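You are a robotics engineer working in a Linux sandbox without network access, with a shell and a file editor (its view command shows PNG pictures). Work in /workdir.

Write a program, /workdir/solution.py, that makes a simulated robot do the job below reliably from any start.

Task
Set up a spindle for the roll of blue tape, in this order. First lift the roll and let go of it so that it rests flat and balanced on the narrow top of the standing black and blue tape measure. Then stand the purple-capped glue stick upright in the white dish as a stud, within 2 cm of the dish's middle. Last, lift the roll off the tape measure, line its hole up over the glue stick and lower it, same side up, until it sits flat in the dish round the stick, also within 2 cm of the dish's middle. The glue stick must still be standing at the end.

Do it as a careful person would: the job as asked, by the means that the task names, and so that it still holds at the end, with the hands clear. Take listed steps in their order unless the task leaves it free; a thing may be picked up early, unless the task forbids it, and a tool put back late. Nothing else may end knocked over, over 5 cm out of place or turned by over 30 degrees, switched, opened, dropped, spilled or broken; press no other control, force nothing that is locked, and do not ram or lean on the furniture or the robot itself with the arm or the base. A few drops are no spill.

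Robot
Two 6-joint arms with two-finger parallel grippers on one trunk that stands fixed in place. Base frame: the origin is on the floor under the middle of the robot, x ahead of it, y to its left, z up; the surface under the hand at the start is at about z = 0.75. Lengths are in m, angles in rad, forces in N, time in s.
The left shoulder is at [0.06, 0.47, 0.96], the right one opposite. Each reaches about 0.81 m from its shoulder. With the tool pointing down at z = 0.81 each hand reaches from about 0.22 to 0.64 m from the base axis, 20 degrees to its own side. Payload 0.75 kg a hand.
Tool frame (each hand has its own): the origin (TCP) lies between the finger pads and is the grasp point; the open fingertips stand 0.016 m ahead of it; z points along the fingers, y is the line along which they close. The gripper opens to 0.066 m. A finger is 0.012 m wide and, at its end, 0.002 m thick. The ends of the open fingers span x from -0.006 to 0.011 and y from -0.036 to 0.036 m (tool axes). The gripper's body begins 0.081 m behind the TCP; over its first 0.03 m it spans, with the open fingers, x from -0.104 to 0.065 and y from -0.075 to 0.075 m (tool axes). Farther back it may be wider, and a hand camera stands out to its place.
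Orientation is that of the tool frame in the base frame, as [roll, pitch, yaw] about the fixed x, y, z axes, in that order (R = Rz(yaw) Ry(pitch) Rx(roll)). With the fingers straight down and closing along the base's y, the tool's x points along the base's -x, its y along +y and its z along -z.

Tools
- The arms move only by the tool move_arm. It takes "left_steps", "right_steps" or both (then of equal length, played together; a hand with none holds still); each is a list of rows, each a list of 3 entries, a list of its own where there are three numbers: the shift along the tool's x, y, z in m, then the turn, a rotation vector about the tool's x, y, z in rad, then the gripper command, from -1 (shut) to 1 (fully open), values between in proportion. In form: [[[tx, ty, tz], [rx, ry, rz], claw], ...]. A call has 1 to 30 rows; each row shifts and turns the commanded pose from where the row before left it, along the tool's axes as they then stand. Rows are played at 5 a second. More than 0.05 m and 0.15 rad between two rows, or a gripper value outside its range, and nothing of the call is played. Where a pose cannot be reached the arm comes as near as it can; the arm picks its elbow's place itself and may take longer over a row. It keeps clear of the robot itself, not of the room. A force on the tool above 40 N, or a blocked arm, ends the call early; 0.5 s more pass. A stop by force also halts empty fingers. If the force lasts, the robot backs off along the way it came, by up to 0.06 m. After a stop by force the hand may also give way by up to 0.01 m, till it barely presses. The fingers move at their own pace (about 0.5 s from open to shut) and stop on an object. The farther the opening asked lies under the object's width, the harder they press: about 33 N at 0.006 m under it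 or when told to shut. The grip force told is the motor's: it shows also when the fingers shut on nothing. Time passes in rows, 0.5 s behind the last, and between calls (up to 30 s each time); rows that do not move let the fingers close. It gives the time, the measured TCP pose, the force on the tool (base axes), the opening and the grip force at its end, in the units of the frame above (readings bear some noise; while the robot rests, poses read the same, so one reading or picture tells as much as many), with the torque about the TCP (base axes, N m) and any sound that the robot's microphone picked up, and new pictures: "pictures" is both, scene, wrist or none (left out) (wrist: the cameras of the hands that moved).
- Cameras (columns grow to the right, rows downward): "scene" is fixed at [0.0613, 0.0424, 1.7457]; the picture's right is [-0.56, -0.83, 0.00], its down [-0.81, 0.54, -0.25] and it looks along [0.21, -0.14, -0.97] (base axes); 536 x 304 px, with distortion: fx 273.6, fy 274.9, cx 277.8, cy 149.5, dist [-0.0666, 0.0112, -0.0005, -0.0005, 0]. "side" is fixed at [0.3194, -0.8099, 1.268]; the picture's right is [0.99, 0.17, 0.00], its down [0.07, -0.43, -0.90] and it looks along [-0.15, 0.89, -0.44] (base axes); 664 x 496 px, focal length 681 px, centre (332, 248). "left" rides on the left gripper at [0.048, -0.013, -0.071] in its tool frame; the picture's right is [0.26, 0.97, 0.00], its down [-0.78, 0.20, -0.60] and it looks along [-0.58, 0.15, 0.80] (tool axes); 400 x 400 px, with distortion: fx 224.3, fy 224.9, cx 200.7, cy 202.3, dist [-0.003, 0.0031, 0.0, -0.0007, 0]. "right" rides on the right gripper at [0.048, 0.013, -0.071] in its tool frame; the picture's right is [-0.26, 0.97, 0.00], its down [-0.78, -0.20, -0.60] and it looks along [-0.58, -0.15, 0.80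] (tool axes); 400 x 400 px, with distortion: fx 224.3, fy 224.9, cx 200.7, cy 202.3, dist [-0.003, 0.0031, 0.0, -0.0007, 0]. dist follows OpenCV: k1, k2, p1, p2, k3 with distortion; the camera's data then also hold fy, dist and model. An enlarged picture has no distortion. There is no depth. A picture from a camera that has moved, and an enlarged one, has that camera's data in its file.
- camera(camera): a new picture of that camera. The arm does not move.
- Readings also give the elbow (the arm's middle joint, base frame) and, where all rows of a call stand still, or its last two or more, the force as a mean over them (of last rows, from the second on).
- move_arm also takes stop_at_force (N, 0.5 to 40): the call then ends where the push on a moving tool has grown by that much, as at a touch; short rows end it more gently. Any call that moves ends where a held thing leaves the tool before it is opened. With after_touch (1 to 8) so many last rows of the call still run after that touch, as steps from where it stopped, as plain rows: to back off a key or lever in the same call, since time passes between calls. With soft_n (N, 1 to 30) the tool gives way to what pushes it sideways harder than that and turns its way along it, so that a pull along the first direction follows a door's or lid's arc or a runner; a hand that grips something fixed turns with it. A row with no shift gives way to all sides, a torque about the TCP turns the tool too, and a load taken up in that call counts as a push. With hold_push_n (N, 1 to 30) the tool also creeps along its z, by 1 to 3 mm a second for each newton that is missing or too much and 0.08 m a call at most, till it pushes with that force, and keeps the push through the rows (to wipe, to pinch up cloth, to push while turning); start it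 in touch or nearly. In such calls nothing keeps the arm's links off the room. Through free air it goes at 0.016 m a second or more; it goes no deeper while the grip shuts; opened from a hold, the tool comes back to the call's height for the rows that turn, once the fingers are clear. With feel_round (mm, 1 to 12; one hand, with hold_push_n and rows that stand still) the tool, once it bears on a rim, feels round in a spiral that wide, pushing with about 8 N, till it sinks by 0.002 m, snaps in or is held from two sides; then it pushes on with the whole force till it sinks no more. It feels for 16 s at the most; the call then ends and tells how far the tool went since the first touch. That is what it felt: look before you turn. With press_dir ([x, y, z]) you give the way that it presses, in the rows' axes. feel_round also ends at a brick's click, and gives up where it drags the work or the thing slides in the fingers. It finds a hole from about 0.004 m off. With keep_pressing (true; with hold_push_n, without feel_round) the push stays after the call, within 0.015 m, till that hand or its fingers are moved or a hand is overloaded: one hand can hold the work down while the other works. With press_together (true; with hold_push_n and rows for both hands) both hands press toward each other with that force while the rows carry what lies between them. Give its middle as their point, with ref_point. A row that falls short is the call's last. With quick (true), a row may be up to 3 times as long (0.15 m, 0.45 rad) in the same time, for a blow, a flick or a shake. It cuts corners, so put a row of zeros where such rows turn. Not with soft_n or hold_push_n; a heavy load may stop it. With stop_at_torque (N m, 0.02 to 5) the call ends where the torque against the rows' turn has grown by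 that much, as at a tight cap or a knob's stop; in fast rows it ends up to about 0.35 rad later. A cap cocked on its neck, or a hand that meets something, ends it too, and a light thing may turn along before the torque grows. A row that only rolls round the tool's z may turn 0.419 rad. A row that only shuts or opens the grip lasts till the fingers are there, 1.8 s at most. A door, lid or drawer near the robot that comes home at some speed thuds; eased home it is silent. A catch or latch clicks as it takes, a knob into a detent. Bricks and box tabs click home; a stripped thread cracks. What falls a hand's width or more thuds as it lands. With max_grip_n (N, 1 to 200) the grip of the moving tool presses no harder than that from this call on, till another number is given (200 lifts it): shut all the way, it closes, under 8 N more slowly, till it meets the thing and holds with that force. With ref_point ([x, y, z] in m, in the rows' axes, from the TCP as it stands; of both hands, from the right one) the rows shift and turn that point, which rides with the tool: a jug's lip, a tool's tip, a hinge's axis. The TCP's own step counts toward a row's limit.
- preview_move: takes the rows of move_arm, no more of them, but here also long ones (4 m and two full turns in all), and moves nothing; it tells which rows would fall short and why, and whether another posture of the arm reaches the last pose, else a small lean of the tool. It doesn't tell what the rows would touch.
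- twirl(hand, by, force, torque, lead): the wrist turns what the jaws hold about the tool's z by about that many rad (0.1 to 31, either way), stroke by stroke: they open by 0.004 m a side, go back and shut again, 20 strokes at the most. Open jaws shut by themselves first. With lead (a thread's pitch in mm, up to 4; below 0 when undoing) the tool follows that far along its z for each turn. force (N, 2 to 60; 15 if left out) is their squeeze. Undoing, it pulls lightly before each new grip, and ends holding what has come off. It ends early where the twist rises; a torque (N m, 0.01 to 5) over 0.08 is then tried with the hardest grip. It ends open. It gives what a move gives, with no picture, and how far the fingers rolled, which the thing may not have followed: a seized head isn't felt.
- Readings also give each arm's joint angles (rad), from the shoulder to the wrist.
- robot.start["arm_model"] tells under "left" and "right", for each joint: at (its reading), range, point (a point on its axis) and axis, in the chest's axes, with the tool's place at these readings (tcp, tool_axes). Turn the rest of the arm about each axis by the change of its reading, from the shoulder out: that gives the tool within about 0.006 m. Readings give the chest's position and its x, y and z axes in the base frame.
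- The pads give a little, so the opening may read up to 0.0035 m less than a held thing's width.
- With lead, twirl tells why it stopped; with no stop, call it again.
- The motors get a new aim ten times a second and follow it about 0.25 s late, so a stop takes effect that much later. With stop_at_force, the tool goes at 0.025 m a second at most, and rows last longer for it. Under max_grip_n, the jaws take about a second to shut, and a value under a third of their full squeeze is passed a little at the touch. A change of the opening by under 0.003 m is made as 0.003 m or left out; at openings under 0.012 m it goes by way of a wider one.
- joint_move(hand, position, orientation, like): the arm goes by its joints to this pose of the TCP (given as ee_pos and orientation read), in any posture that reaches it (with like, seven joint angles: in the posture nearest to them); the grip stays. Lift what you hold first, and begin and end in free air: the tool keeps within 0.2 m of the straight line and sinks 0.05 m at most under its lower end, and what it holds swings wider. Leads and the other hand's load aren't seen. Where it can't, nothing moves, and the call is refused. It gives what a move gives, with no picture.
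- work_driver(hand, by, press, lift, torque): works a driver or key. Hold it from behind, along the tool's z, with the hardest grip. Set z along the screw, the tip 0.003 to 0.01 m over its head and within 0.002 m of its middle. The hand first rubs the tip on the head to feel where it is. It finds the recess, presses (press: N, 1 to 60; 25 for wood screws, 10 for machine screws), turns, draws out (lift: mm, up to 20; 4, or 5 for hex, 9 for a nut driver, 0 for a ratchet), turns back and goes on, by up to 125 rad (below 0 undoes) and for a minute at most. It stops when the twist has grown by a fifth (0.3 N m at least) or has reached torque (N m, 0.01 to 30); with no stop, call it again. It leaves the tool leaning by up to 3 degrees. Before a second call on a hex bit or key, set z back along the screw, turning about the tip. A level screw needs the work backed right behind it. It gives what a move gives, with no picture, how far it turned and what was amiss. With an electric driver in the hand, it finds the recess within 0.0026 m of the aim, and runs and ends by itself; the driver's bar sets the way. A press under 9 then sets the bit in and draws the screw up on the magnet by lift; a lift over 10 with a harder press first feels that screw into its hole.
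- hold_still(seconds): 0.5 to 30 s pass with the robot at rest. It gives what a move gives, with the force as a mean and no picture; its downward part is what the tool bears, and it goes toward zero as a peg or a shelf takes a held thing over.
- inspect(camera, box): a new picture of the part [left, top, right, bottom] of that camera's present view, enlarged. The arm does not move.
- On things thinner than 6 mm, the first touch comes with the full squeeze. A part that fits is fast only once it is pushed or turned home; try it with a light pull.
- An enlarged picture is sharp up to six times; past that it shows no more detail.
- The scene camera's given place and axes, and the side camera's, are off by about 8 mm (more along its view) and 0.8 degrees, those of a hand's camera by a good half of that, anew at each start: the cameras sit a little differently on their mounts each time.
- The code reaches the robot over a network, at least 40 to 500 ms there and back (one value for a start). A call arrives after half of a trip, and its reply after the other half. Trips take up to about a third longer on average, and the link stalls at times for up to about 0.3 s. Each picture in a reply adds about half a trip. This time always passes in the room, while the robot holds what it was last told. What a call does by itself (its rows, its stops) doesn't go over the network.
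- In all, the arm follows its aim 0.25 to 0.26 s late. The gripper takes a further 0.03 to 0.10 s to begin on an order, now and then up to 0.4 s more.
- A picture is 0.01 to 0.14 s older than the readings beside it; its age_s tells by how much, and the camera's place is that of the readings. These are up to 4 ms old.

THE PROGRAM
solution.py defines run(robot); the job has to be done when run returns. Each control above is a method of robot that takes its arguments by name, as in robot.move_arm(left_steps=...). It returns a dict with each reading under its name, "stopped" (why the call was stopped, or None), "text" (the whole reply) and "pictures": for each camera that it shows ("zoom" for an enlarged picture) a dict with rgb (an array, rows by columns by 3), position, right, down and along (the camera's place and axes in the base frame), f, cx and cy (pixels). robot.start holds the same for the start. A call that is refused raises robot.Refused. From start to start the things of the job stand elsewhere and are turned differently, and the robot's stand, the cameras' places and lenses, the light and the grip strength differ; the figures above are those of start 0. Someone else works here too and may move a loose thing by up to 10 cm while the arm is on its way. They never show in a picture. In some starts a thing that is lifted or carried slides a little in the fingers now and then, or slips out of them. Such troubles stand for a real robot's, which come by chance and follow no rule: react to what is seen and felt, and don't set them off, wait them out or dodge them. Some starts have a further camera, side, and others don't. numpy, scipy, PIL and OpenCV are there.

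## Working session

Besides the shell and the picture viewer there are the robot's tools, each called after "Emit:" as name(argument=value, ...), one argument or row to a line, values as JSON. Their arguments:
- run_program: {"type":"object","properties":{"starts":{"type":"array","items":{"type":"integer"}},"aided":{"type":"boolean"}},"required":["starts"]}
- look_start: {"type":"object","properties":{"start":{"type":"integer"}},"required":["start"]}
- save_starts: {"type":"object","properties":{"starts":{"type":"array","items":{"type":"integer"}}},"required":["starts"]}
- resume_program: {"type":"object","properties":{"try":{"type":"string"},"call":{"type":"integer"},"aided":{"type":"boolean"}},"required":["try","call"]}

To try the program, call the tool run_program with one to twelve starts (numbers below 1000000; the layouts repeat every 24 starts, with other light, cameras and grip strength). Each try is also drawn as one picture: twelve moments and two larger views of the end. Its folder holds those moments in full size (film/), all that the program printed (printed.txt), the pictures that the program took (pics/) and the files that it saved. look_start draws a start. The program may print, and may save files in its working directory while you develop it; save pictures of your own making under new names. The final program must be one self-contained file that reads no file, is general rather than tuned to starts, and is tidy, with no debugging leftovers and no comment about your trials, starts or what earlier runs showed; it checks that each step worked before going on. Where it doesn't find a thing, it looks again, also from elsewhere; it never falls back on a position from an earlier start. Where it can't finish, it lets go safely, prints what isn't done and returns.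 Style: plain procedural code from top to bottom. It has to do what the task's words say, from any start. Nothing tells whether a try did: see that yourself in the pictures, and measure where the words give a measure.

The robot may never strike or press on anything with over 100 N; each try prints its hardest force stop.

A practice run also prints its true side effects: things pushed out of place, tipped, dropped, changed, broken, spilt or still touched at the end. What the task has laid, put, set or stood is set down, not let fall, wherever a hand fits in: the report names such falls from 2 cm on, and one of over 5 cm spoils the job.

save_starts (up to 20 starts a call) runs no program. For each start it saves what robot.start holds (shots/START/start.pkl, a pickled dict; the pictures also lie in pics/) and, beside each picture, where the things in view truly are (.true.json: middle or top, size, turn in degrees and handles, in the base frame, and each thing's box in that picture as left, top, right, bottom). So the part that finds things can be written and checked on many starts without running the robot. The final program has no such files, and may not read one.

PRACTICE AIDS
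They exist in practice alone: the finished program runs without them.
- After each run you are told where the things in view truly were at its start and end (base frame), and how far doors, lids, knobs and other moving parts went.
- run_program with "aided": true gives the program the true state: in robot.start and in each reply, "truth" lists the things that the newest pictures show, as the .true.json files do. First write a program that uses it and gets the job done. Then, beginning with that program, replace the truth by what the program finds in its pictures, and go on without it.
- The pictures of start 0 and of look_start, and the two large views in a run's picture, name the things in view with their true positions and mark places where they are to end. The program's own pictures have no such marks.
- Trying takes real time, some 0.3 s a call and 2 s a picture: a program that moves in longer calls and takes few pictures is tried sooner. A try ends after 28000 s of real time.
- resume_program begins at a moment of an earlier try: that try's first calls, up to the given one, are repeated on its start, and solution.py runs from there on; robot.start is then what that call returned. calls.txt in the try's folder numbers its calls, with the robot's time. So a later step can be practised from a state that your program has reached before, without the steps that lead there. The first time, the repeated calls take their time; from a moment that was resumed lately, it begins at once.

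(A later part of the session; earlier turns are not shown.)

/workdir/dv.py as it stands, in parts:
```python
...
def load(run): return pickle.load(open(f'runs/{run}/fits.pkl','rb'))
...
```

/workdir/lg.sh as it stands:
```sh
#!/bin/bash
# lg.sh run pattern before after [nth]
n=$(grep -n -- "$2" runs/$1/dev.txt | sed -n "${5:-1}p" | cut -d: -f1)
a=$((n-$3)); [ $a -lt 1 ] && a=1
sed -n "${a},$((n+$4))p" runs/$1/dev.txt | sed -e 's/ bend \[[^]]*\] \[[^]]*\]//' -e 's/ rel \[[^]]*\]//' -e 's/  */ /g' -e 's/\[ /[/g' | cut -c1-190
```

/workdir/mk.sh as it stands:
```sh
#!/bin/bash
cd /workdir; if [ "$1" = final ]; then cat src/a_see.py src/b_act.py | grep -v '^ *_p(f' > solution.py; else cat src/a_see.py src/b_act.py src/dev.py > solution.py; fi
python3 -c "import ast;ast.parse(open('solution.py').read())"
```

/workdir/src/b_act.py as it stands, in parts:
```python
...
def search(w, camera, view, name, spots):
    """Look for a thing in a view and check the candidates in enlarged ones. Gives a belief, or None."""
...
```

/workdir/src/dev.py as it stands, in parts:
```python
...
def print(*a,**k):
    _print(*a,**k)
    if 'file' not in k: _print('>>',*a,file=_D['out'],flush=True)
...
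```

```bash
cd /workdir && ./lg.sh 045_start85 "roll put on tape measure" 62 0 | cut -c1-230
```

```text
c57 t67 rise short -2.5 l at [487.7 33. 769.7] err [-0.9 0.6 0.4] rot [0.2 -0. 0.4] gap 58.9 F [-5.8 1.6 -2.6]
c58 t68 rise short -2.3 l at [487.6 32.4 769.9] err [-0.6 0.1 0.6] rot [0.2 -0. 0.4] gap 58.9 F [5.1 0.3 -3.9]
c59 t69 rise short -2.3 l at [487.6 32.2 770.1] err [-0.4 -0.1 0.8] rot [0.2 -0.1 0.4] gap 58.9 F [-2.5 0.3 -4.6]
c60 t70 rise short -2.7 l at [486.5 32.9 769.9] err [-1.6 -0.4 0.6] rot [0.2 0.3 0.4] gap 58.9 F [-2.5 0.3 -6. ]
c61 t71 rise short -1.3 l at [487.7 31.8 771.1] err [-0.1 -0.3 1.8] rot [0.1 -0.2 0.4] gap 58.9 F [19.8 1.1 -7.4]
c62 t72 rise short 0.4 l at [488. 31.3 774. ] err [1.1 -0.4 4.7] rot [0. -0.5 0.4] gap 58.9 F [23.2 -0.3 -9.2]
c63 t73 rise short -2.0 l at [485.8 33.4 774.5] err [-1.3 -0.5 5.2] rot [0.1 0.4 0.4] gap 58.9 F [12.5 -0.6 -8.7]
c64 t74 rise short 0.8 l at [487.1 32.2 777.8] err [-0.6 -0.4 8.5] rot [0.1 -0.1 0.5] gap 58.9 F [22.4 -0.6 -7. ]
c65 t75 rise short 0.7 l at [487.7 31.6 781. ] err [1.3 -0.4 11.7] rot [0. -0.4 0.5] gap 58.9 F [22.3 -0.2 -9. ]
c66 t76 rise short -0.2 l at [486.7 31.7 783.3] err [0.5 -1.1 14. ] rot [-0.1 -0.2 0.3] gap 58.9 F [20.9 0.1 -7.7]
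c67 t77 rise short 0.2 l at [486.2 32.1 786. ] err [-0.2 -1.1 16.7] rot [-0.1 -0.1 0.3] gap 58.9 F [18.2 -0.6 -9.4]
c68 t78 rise short -1.2 l at [486.7 34. 787.3] err [-1.1 0.6 18. ] rot [-0.2 0.2 0.1] gap 58.9 F [13.8 -0. -9.2]
c69 t79 rise short -4.0 l at [488.4 32.6 803.3] err [-3.7 0.8 34. ] rot [-0.1 -0.5 0.1] gap 58.9 F [-1.6 0.5 -7.8]
c70 t81 rise short -0.7 l at [488.4 32.3 822.6] err [-0.7 0.6 53.3] rot [-0.1 -0.7 -0. ] gap 58.9 F [-1.6 -0.3 -9.3]
c71 t82 rise short 1.1 l at [488.4 32.4 843.7] err [0.8 0.7 74.4] rot [-0.1 -0.6 0.1] gap 58.9 F [-2.8 0.2 -8.9]
c72 t84 rise short -0.3 l at [487.6 33.2 863.4] err [0.1 0.6 94.1] rot [-0.1 -0.3 -0. ] gap 58.9 F [-1.9 1.2 -8.9]
c73 t85 rise short -0.6 l at [487.4 33.2 882.8] err [-0.2 0.5 113.5] rot [-0.1 -0.3 0.1] gap 58.9 F [-2.2 0.6 -8.5]
c74 t86 rise short -0.3 l at [487.2 33.1 893.1] err [-0.3 0.3 123.8] rot [-0.1 -0.2 0.1] gap 58.9 F [-2.3 1. -9. ]
 fit20 c75 check_grasp roll q=0.95 pose [-1.5 -0.1 9.8] tilt 155.8 d [-0. 0.1 0. ] T[75] [489. 30. 883.] tilt 0 yaw -2.0
c76 t91 travel l at [392.8 396.8 955.8] err [3.4 -3.6 7.6] rot [-2.1 -1.8 -0.4] gap 58.9 F [13.2 0.8 0. ]
 fit21 c77 check_grasp roll q=0.93 pose [-1.5 -0. 9.9] tilt 155.8 d [0. 0. 0.] T[77] [395. 394. 945.] tilt 3 yaw 9.0
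 fit22 c79 search tape measure q=0.79 pose [379.8 244.2 784.7] tilt 0.0 d [1.2 0.8 -1.5] T[79] [376. 243. 783.] tilt 1 yaw -137.0
 fit23 c79 search tape measure q=0.17 pose [388.4 214.5 784.7] tilt 0.0 d [-1.1 -2.7 12.1] T[79] [376. 243. 783.] tilt 1 yaw -137.0
 fit24 c79 search tape measure q=0.17 pose [382.3 234.4 784.7] tilt 0.0 d [-16.5 -14.4 10. ] T[79] [376. 243. 783.] tilt 1 yaw -137.0
c80 t95 travel l at [348.3 194.6 901. ] err [-6.6 3.7 2.8] rot [0.6 -0.3 0.7] gap 58.9 F [-12. 0.4 0.9]
 fit25 c81 follow tape measure q=0.88 pose [373.9 244.4 784.7] tilt 0.0 d [6.5 -4.7 -2.2] T[81] [376. 243. 783.] tilt 1 yaw -137.0
c82 t97 travel l at [368.7 238.3 889.8] err [3.5 -5.8 -8.2] rot [0.3 1.1 -0.6] gap 58.9 F [14.8 -1.2 -2.9]
 fit26 c83 check_grasp roll q=0.93 pose [-1.3 -0. 9.9] tilt 155.7 d [0.1 -0. 0. ] T[83] [372. 236. 880.] tilt 0 yaw 11.0
 fit27 c84 follow tape measure q=0.88 pose [373.7 244.7 784.7] tilt 0.0 d [-0.4 0.7 -0.2] T[84] [376. 243. 783.] tilt 1 yaw -137.0
c85 t99 sink l at [373.7 245.3 883.9] err [3.2 1.9 10.4] rot [-0.4 -1.6 0.3] gap 58.9 F [2. 0.7 5.9]
c86 t100 sink l at [371.3 245.9 874.4] err [0.9 0.9 0.9] rot [0.3 -0.5 0.1] gap 58.9 F [2.1 0.8 6.8]
 fit28 c87 check_grasp roll q=0.93 pose [-1.3 -0. 9.9] tilt 155.7 d [0. -0. -0.] T[87] [375. 242. 864.] tilt 1 yaw 11.0
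 fit29 c88 follow tape measure q=0.85 pose [373.3 245.2 784.7] tilt 0.1 d [0. 0.9 0. ] T[88] [376. 243. 783.] tilt 1 yaw -137.0
c89 t103 sink l at [369.8 245.2 860.8] err [0.2 -1.5 0.3] rot [0.1 0.3 -0. ] gap 58.9 F [2.1 -0.2 6.5]
 fit30 c90 check_grasp roll q=0.94 pose [-1.3 -0. 9.9] tilt 155.7 d [0. -0. -0.] T[90] [373. 241. 850.] tilt 1 yaw 11.0
 fit31 c91 follow tape measure q=0.81 pose [373.4 245.1 784.7] tilt 0.1 d [-0.2 0.1 0.1] T[91] [376. 243. 783.] tilt 1 yaw -137.0
c92 t105 sink l at [370.6 246.3 850.3] err [0. -0.4 -0.2] rot [-0.2 0.3 -0.2] gap 58.9 F [3.1 -1. 6.5]
 fit32 c93 check_grasp roll q=0.91 pose [-1.3 -0. 9.9] tilt 155.7 d [-0. -0. 0.] T[93] [373. 242. 840.] tilt 1 yaw 11.0
 fit33 c94 follow tape measure q=0.81 pose [373.4 245.1 784.7] tilt 0.1 d [-0.3 0.1 0.1] T[94] [376. 243. 783.] tilt 1 yaw -137.0
c95 t107 lower short -0.4 l at [370.4 247. 846.4] err [-0.8 -0.1 9.9] rot [-0.1 0.2 -0.2] gap 58.9 F [3.4 -1.9 5.9]
c96 t108 lower short 0.7 l at [371.2 246.9 843.6] err [-0.1 0.3 7.1] rot [-0. -0.2 -0.2] gap 58.9 F [4.4 -1.3 6.8]
c97 t109 lower short 0.1 l at [371. 247.3 842.6] err [-0.5 0.5 6.1] rot [0.1 -0.1 -0.2] gap 58.9 F [3.3 -1. 5.9]
 fit34 c98 follow tape measure q=0.82 pose [373.5 245.1 784.7] tilt 0.1 d [0.1 0.3 0.1] T[98] [376. 243. 783.] tilt 1 yaw -137.0
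c99 t110 lower short -0.1 l at [371.3 246.6 839. ] err [0.2 -0.2 2.6] rot [-0.1 -0.2 -0.5] gap 58.9 F [2.5 -1.6 6.9]
c100 t111 lower short 0.4 l at [371.4 246.2 837.8] err [0.5 -0.5 1.4] rot [-0.4 -0.2 -0.4] gap 58.9 F [3.3 -1.1 5.9]
>> touch False at 1.4
c104 t117 rise short -2.3 l at [370.9 247.5 836.2] err [-0.7 0.6 0.2] rot [0.1 -0.1 -0.2] gap 66.0 F [-3.2 -0.7 2.9]
c105 t118 rise short -2.6 l at [370.1 248.2 836.1] err [-1.7 0.7 0.1] rot [0.1 0.2 -0.3] gap 66.0 F [-6.4 1.5 -1.2]
c106 t119 rise short -3.1 l at [370. 248.7 835.5] err [-2.1 1.1 -0.5] rot [0.2 0.4 -0.1] gap 66.0 F [0. 0.6 -1.6]
c107 t120 rise short -2.1 l at [369.8 248. 835.9] err [-1.9 0.4 -0.1] rot [0.2 0.3 0.1] gap 66.0 F [0.5 1.9 -3.1]
c108 t121 rise short -2.3 l at [369.1 247. 836.1] err [-1.7 -0.8 0.1] rot [0.3 0.3 -0.3] gap 66.0 F [1.3 0.7 -7. ]
c109 t122 rise short -0.2 l at [369.8 245.9 838.4] err [-0.6 -1.3 2.4] rot [0.2 -0. -0.4] gap 66.0 F [3.6 -0.2 -8.1]
c110 t123 rise short 0.8 l at [370.7 246.4 841.7] err [0.9 -0.4 5.7] rot [0.2 -0.4 -0.6] gap 66.0 F [2.1 -1.7 -11. ]
c111 t124 rise short -0.4 l at [370.6 246.9 843.8] err [0.6 -0. 7.8] rot [0.1 -0.4 -0.6] gap 66.0 F [1.2 -1.6 -10.7]
c112 t125 rise short -0.6 l at [369.2 248.3 845.7] err [-1.5 0.3 9.7] rot [0.1 0.1 -0.2] gap 66.0 F [0.8 0.4 -9.9]
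c113 t126 rise short -0.9 l at [370.4 248.3 847.3] err [-0.6 1. 11.3] rot [0.3 0.1 -0.2] gap 66.0 F [-2.8 0.2 -10. ]
c114 t127 rise short -0.1 l at [371. 247.2 849.7] err [0.3 0.4 13.7] rot [0.1 -0.3 -0.2] gap 66.0 F [2.5 -0.3 -7.9]
c115 t128 rise short 0.6 l at [371.3 247. 852.8] err [1.1 0.5 16.8] rot [0.1 -0.6 -0.1] gap 66.0 F [-0.1 0.9 -10.1]
c116 t129 rise short -0.4 l at [370.1 248. 854.9] err [-0.4 0.6 18.9] rot [0.1 0. -0.1] gap 66.0 F [-1.2 2.2 -10.6]
c117 t130 rise short -0.3 l at [371.3 246.6 874.6] err [-0.2 0.1 38.6] rot [0.1 0. -0.1] gap 66.0 F [-1.3 0.6 -10.8]
c118 t132 rise short 0.4 l at [369.5 246.5 893.5] err [-0.2 -1. 57.5] rot [0.1 0. 0. ] gap 66.0 F [-0.5 2.1 -9.9]
 fit35 c119 confirm roll q=0.95 pose [370.5 244.3 826. ] tilt 1.9 d [3.6 -0. 0.2] T[119] [373. 244. 826.] tilt 3 yaw 12.0
>> roll put on tape measure: off [-1.7 0.4 -0. ] mm, tilt 1.9
```

```bash
cd /workdir && awk '{print $4,$5,$6,$7}' runs/040_start107/calls.txt | sort | uniq -c; awk '{d=$2-p; p=$2; if ($1>215 && $1<480) printf "%s:%s%.1f ", $1, substr($4,1,1), d}' runs/040_start107/calls.txt; echo; grep -l STOPPED runs/0{3,4}*/dev.txt; grep -h -B3 -A3 STOPPED runs/045*/dev.txt | cut -c1-200 | head -40
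```

```text
    148 inspect   
    411 move_arm   
216:m0.8 217:m0.7 218:m0.8 219:m0.8 220:m0.8 221:m0.7 222:m0.8 223:m0.8 224:m0.7 225:m0.8 226:m1.4 227:m1.3 228:m1.3 229:i0.1 230:m3.3 231:i0.0 232:i0.2 233:i0.2 234:i0.3 235:i0.2 236:m4.1 237:i0.1 238:i0.1 239:i0.3 240:i0.4 241:i0.4 242:m1.3 243:m1.1 244:m1.2 245:m1.0 246:i0.0 247:m1.3 248:i0.1 249:m0.9 250:m0.7 251:m1.2 252:m1.2 253:m0.8 254:m0.7 255:m1.4 256:i0.1 257:m0.9 258:m0.7 259:m0.8 260:m0.8 261:m0.7 262:m0.8 263:m0.8 264:m0.7 265:m0.8 266:m0.8 267:m0.8 268:m0.7 269:m0.8 270:m0.8 271:m0.7 272:m0.8 273:m1.4 274:m1.3 275:i0.1 276:m2.0 277:m1.6 278:m4.6 279:i0.0 280:i0.2 281:i0.3 282:i0.2 283:i0.4 284:m5.7 285:i0.0 286:i0.1 287:m2.1 288:i0.1 289:i0.1 290:i0.2 291:m2.0 292:m0.6 293:m1.0 294:m0.7 295:i0.0 296:i0.1 297:i0.3 298:m1.2 299:m2.4 300:i0.0 301:i0.1 302:i0.3 303:m1.2 304:m2.2 305:m2.4 306:m1.3 307:i0.1 308:i0.1 309:i0.2 310:m1.5 311:m2.1 312:i0.0 313:i0.1 314:m1.5 315:m1.2 316:m1.2 317:m0.9 318:i0.1 319:m1.3 320:i0.0 321:m0.9 322:m0.8 323:m1.2 324:m1.2 325:m0.7 326:m0.8 327:m0.8 328:m1.3 329:i0.1 330:m0.9 331:m0.8 332:m0.7 333:m0.8 334:m0.9 335:m0.8 336:m0.8 337:m0.8 338:m0.9 339:m0.7 340:m0.8 341:m0.8 342:m0.9 343:m0.9 344:m0.8 345:m0.7 346:m0.8 347:m0.8 348:m0.8 349:m0.7 350:m1.4 351:m1.4 352:m1.3 353:m1.4 354:m1.4 355:m1.0 356:i0.0 357:m1.9 358:m1.0 359:m2.1 360:m2.4 361:m2.2 362:m2.1 363:m0.8 364:m4.0 365:i0.0 366:m2.5 367:m1.2 368:i0.0 369:m1.3 370:m0.8 371:i0.0 372:m0.9 373:i0.1 374:m1.3 375:m0.8 376:m0.7 377:m0.8 378:m0.8 379:m0.7 380:m1.2 381:m1.2 382:m1.2 383:m1.3 384:m1.2 385:m4.2 386:m2.3 387:m2.4 388:m2.2 389:m2.3 390:m5.5 391:m5.0 392:m1.2 393:m1.1 394:m1.2 395:m1.0 396:i0.0 397:m1.1 398:i0.1 399:m1.1 400:i0.0 401:m0.9 402:i0.1 403:m0.9 404:m0.8 405:m0.8 406:m0.7 407:m0.8 408:m0.8 409:m0.7 410:m0.8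 411:m0.8 412:m1.2 413:m1.1 414:m1.2 415:m0.8 416:m0.7 417:m0.8 418:m0.8 419:m0.8 420:m0.7 421:m0.8 422:m0.8 423:m0.7 424:m0.8 425:m0.8 426:m0.7 427:m0.8 428:m0.8 429:m0.7 430:m0.8 431:m0.8 432:m0.8 433:m1.3 434:m1.4 435:m1.4 436:m1.3 437:m1.4 438:i0.1 439:m5.1 440:i0.1 441:i0.1 442:i0.3 443:i0.2 444:i0.4 445:m5.1 446:i0.1 447:i0.1 448:m1.7 449:i0.1 450:i0.1 451:i0.2 452:m2.0 453:i0.0 454:i0.1 455:i0.2 456:m2.2 457:i0.0 458:i0.1 459:m1.3 460:m1.2 461:m1.2 462:m0.9 463:i0.1 464:m1.3 465:m0.8 466:i0.0 467:m0.9 468:m0.8 469:m1.2 470:m1.1 471:m0.8 472:m0.8 473:m0.7 474:m1.4 475:i0.1 476:m0.8 477:m0.8 478:m0.8 479:m0.7 
runs/033_start13/dev.txt
runs/036_start82/dev.txt
runs/036_start84/dev.txt
runs/037_start77/dev.txt
runs/037_start80/dev.txt
runs/045_start108/dev.txt
runs/045_start91/dev.txt
c365 t347 rise short 0.0 l at [444.2 114.9 853.7] err [-0.8 -0.  16.9] rot [-0.1  0.3  0.4] gap 60.7 F [  0.6  -0.2 -10.3]
c366 t348 rise short 0.0 l at [444.1 115.7 856.2] err [-0.6  0.5 19.4] rot [-0.1  0.3  0.4] gap 60.7 F [ -0.7  -0.3 -10.1]
c367 t349 rise short -1.1 l at [444.4 115.6 875.1] err [-0.3  0.6 38.3] rot [0.  0.6 0.5] gap 60.7 F [ -1.9  -0.6 -11. ]
   STOPPED stopped in row 4 (left hand): the held thing left the tool; the commanded pose is now the measured one | clock: 351.1 left_ee_pos: [0.446, 0.1149, 0.8989] left_orientation: [3.1, 0.157, 2.3
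>> Setback: the roll is not in the fingers.
c370 t357 travel l at [ 300.2  499.5 1025.4] err [ 0.1 -0.5 -4.6] rot [-0.8  0.4 -0.4] gap 65.7 F [ 6.8 -0.5 -3.4]
  fit110 c372 search dish q=1.00 pose [ 452.2 -296.6  760.7] tilt 0.1 rel [-177.5  181.8  968.8] d [-0.5  1.3  7.5] bend [ 0.  -0.9 -7.5] [ 0. -0.  0.] T[372] [ 455. -299.  762.] tilt 0 yaw -176.0
--
c413 t478 rise short -1.7 r at [340.2   2.1 786.9] err [-1.3 -0.2 17.4] rot [-0.   0.6  0.2] gap 59.4 F [ 8.7 -1.  -9.9]
c414 t480 rise short -0.7 r at [342.5   6.3 806.2] err [-3.3 -0.  36.7] rot [ 0.1 -0.8  0.1] gap 59.4 F [ 3.9  0.5 -8.7]
c415 t482 rise short -1.2 r at [340.8   4.3 825. ] err [ 0.6  0.4 55.5] rot [ 0.2 -0.2  0.1] gap 59.4 F [ -2.5  -0.2 -10. ]
   STOPPED stopped in row 4 (right hand): the held thing left the tool; the commanded pose is now the measured one | clock: 483.7 left_ee_pos: [0.2959, 0.5016, 1.0298] left_orientation: [-3.088, 0.012
>> Setback: the roll is not in the fingers.
c418 t486 rise short -2.6 r at [341.1   4.4 845.6] err [-1.7 -0.  -0.1] rot [ 0.   0.2 -0. ] gap 65.9 F [ 8.6 -0.6 -0.1]
c419 t488 rise short -2.1 r at [340.8   4.1 846. ] err [-2.1  0.1  0.3] rot [ 0.   0.3 -0. ] gap 65.9 F [-13.3  -0.8  -3.1]
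```

```bash
cd /workdir && python3 - <<'E'
import glob,json,re
for f in sorted(glob.glob('runs/040_start107/pics/*.png'),key=lambda f:(int(re.search(r'/(\d+)_',f[f.index('pics'):])[1]),f)):
    n=int(f.split('/')[-1].split('_')[0])
    if 255<n<490:
        try: j=json.load(open(f[:-3]+'json'))
        except Exception: j={}
        if n%1==0 and 'zoom' in f: print(n,[round(x*1000) for x in j.get('position',[])],round(j.get('f',0)),end=' | ')
E
```

```text
258 [317, -252, 963] 477 | 260 [434, -60, 1686] 381 | 261 [434, -60, 1686] 1634 | 262 [434, -60, 1686] 2344 | 263 [434, -60, 1686] 2176 | 264 [434, -60, 1686] 2022 | 267 [316, 156, 1017] 224 | 268 [317, 156, 1017] 786 | 269 [317, 156, 1017] 759 | 270 [317, 156, 1017] 723 | 271 [317, 155, 1018] 564 | 276 [321, 154, 948] 524 | 278 [321, 147, 928] 467 | 287 [317, 144, 893] 409 | 307 [318, 144, 950] 409 | 312 [434, -60, 1686] 381 | 313 [434, -60, 1686] 1634 | 314 [434, -60, 1686] 2344 | 315 [434, -60, 1686] 2219 | 316 [434, -60, 1686] 1973 | 318 [338, -27, 933] 224 | 319 [338, -27, 933] 462 | 321 [340, -8, 966] 224 | 322 [340, -8, 966] 627 | 323 [340, -8, 966] 822 | 329 [361, -21, 950] 224 | 330 [361, -21, 951] 610 | 331 [361, -21, 952] 787 | 334 [388, -4, 951] 224 | 335 [388, -4, 952] 550 | 336 [388, -4, 952] 718 | 341 [337, -6, 952] 224 | 342 [337, -6, 952] 597 | 343 [337, -6, 952] 779 | 347 [340, -25, 923] 224 | 348 [340, -25, 923] 442 | 353 [345, -25, 870] 485 | 355 [345, -25, 850] 467 | 365 [342, -25, 814] 444 | 393 [342, -24, 939] 444 | 403 [217, 204, 1280] 598 | 406 [282, 140, 1227] 415 | 410 [265, 147, 1197] 450 | 412 [263, 145, 1194] 444 | 437 [247, 28, 859] 417 | 439 [246, 30, 844] 421 | 441 [247, 31, 833] 423 | 443 [246, 27, 824] 423 | 480 [246, 29, 929] 550 | 483 [434, -60, 1686] 381 | 484 [434, -60, 1686] 1634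 | 485 [434, -60, 1686] 2344 | 486 [434, -60, 1686] 2244 | 487 [434, -60, 1686] 1973 | 489 [267, -72, 935] 224 | 
```

```bash
cd /workdir && cat > solution.py <<'E'
def run(robot):
    s=robot.start
    print(s.get('stopped'))
    print({k:s[k] for k in s if k.endswith(('ee_pos','orientation','wrist_force','joint angles','elbow'))})
E
```

```text
(no output)
```

Emit:
resume_program(
  try="040_start107",
  call=292,
)

```text
start 107: the program ran to its end; ended at 251 s after 0 calls; force stops 1, the hardest at 40 N; side effects: insulating tape tipped; insulating tape was dropped, not set down; insulating tape was let fall 13 cm into its place; picture: runs/046_start107/film.png
truly, at the start (base frame, m): insulating tape middle [0.334, 0.011, 0.759], turned -31.0 degrees; tape measure middle [0.371, 0.112, 0.783], turned -166.0 degrees; glue stick middle [0.453, -0.335, 0.798], turned 66.0 degrees; trinket dish middle [0.359, -0.229, 0.762], turned 121.0 degrees; spool of fishing line middle [0.415, -0.595, 0.76], turned -90.0 degrees; scale hook middle [0.581, -0.033, 0.757], turned to -0.1 degrees (shut -100.0, open 100.0); battery lid middle [0.65, -0.034, 0.778], turned to -0.0 degrees (shut 0.0, open 120.0); scale power button middle [0.699, -0.017, 0.78], slid to -0.0 (shut 0.0, open 0.002); scale zero button middle [0.698, -0.035, 0.78], slid to -0.0 (shut 0.0, open 0.002); scale unit button middle [0.698, -0.052, 0.78], slid to -0.0 (shut 0.0, open 0.002)
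truly, at the end (base frame, m): insulating tape middle [0.38, 0.043, 0.759], turned -114.0 degrees; tape measure middle [0.371, 0.113, 0.783], turned -166.0 degrees; glue stick middle [0.359, -0.229, 0.806], turned 89.0 degrees; trinket dish middle [0.359, -0.229, 0.762], turned 121.0 degrees; scale hook middle [0.581, -0.033, 0.757], turned to -0.1 degrees (shut -100.0, open 100.0); battery lid middle [0.65, -0.034, 0.778], turned to -0.0 degrees (shut 0.0, open 120.0); scale power button middle [0.699, -0.017, 0.78], slid to -0.0 (shut 0.0, open 0.002); scale zero button middle [0.698, -0.035, 0.78], slid to -0.0 (shut 0.0, open 0.002); scale unit button middle [0.698, -0.052, 0.78], slid to -0.0 (shut 0.0, open 0.002); fish scale middle [0.705, -0.035, 0.764], turned -91.0 degrees; shad lure middle [0.684, 0.181, 0.757], turned -99.0 degrees; small link pack middle [0.717, 0.116, 0.754], turned -77.0 degrees; link pack lid middle [0.753, 0.121, 0.76], turned to -0.0 degrees (shut 0.0, open 170.0); charging cord middle [0.66, 0.515, 0.755]
truly, parts that move: scale hook turns from -100 (shut) to 100 (open) degrees: -0.1 at the start, -0.1 to -0.1 on the way, -0.1 at the end; battery lid turns from 0 (shut) to 120 (open) degrees: -0 at the start, -0 to -0 on the way, -0 at the end; scale power button slides from 0 (shut) to 2 (open) mm: -0 at the start, -0 to -0 on the way, -0 at the end; scale zero button slides from 0 (shut) to 2 (open) mm: -0 at the start, -0 to -0 on the way, -0 at the end; scale unit button slides from 0 (shut) to 2 (open) mm: -0 at the start, -0 to -0 on the way, -0 at the end; link pack lid turns from 0 (shut) to 170 (open) degrees: -0 at the start, -0 to -0 on the way, -0 at the end; tackle box catch turns from 0 (shut) to 30 (open) degrees: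 -0 at the start, -0 to -0 on the way, -0 at the end
stopped in row 1 (right hand): the force on the tool passed its limit at 40 N (the readings are from after the stop); the commanded pose is now the measured one
{'left_ee_pos': [0.2989, 0.4998, 1.0246], 'left_orientation': [-3.117, -0.005, -3.14], 'left_wrist_force': [3.2, -1.0, 4.9], 'left_joint angles': [-0.143, -0.377, 0.0, 2.07, 0.024, 1.459, -0.145], 'left_elbow': [0.0049, 0.4618, 1.261], 'right_ee_pos': [0.3652, 0.0263, 0.872], 'right_orientation': [3.117, -0.031, -1.438], 'right_wrist_force': [-15.6, -23.7, -2.9], 'right_joint angles': [1.019, 1.063, 0.0, 0.449, -0.002, 1.67, -0.684], 'right_elbow': [0.2119, -0.222, 1.054]}
```

```bash
cd /workdir && ./mk.sh final && cp solution.py src/final.v2.py && diff src/final.v1.py solution.py; awk 'length>120' solution.py | wc -l; grep -n "_p(\|truth\|open(" solution.py
```

```text
22a23
> SAG = 0.001  # how far the hand sinks toward its shoulder as it sets a thing down and opens
908a910
>     lead = frame(SAG * (base == MEASURE) * outward(hand, place))
911c913
<         return tool_for(seat(w, name, base) if base else place, heading, w['grasp']) @ inv(w['bend'][hand])
---
>         return lead @ tool_for(seat(w, name, base) if base else place, heading, w['grasp']) @ inv(w['bend'][hand])
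0
```

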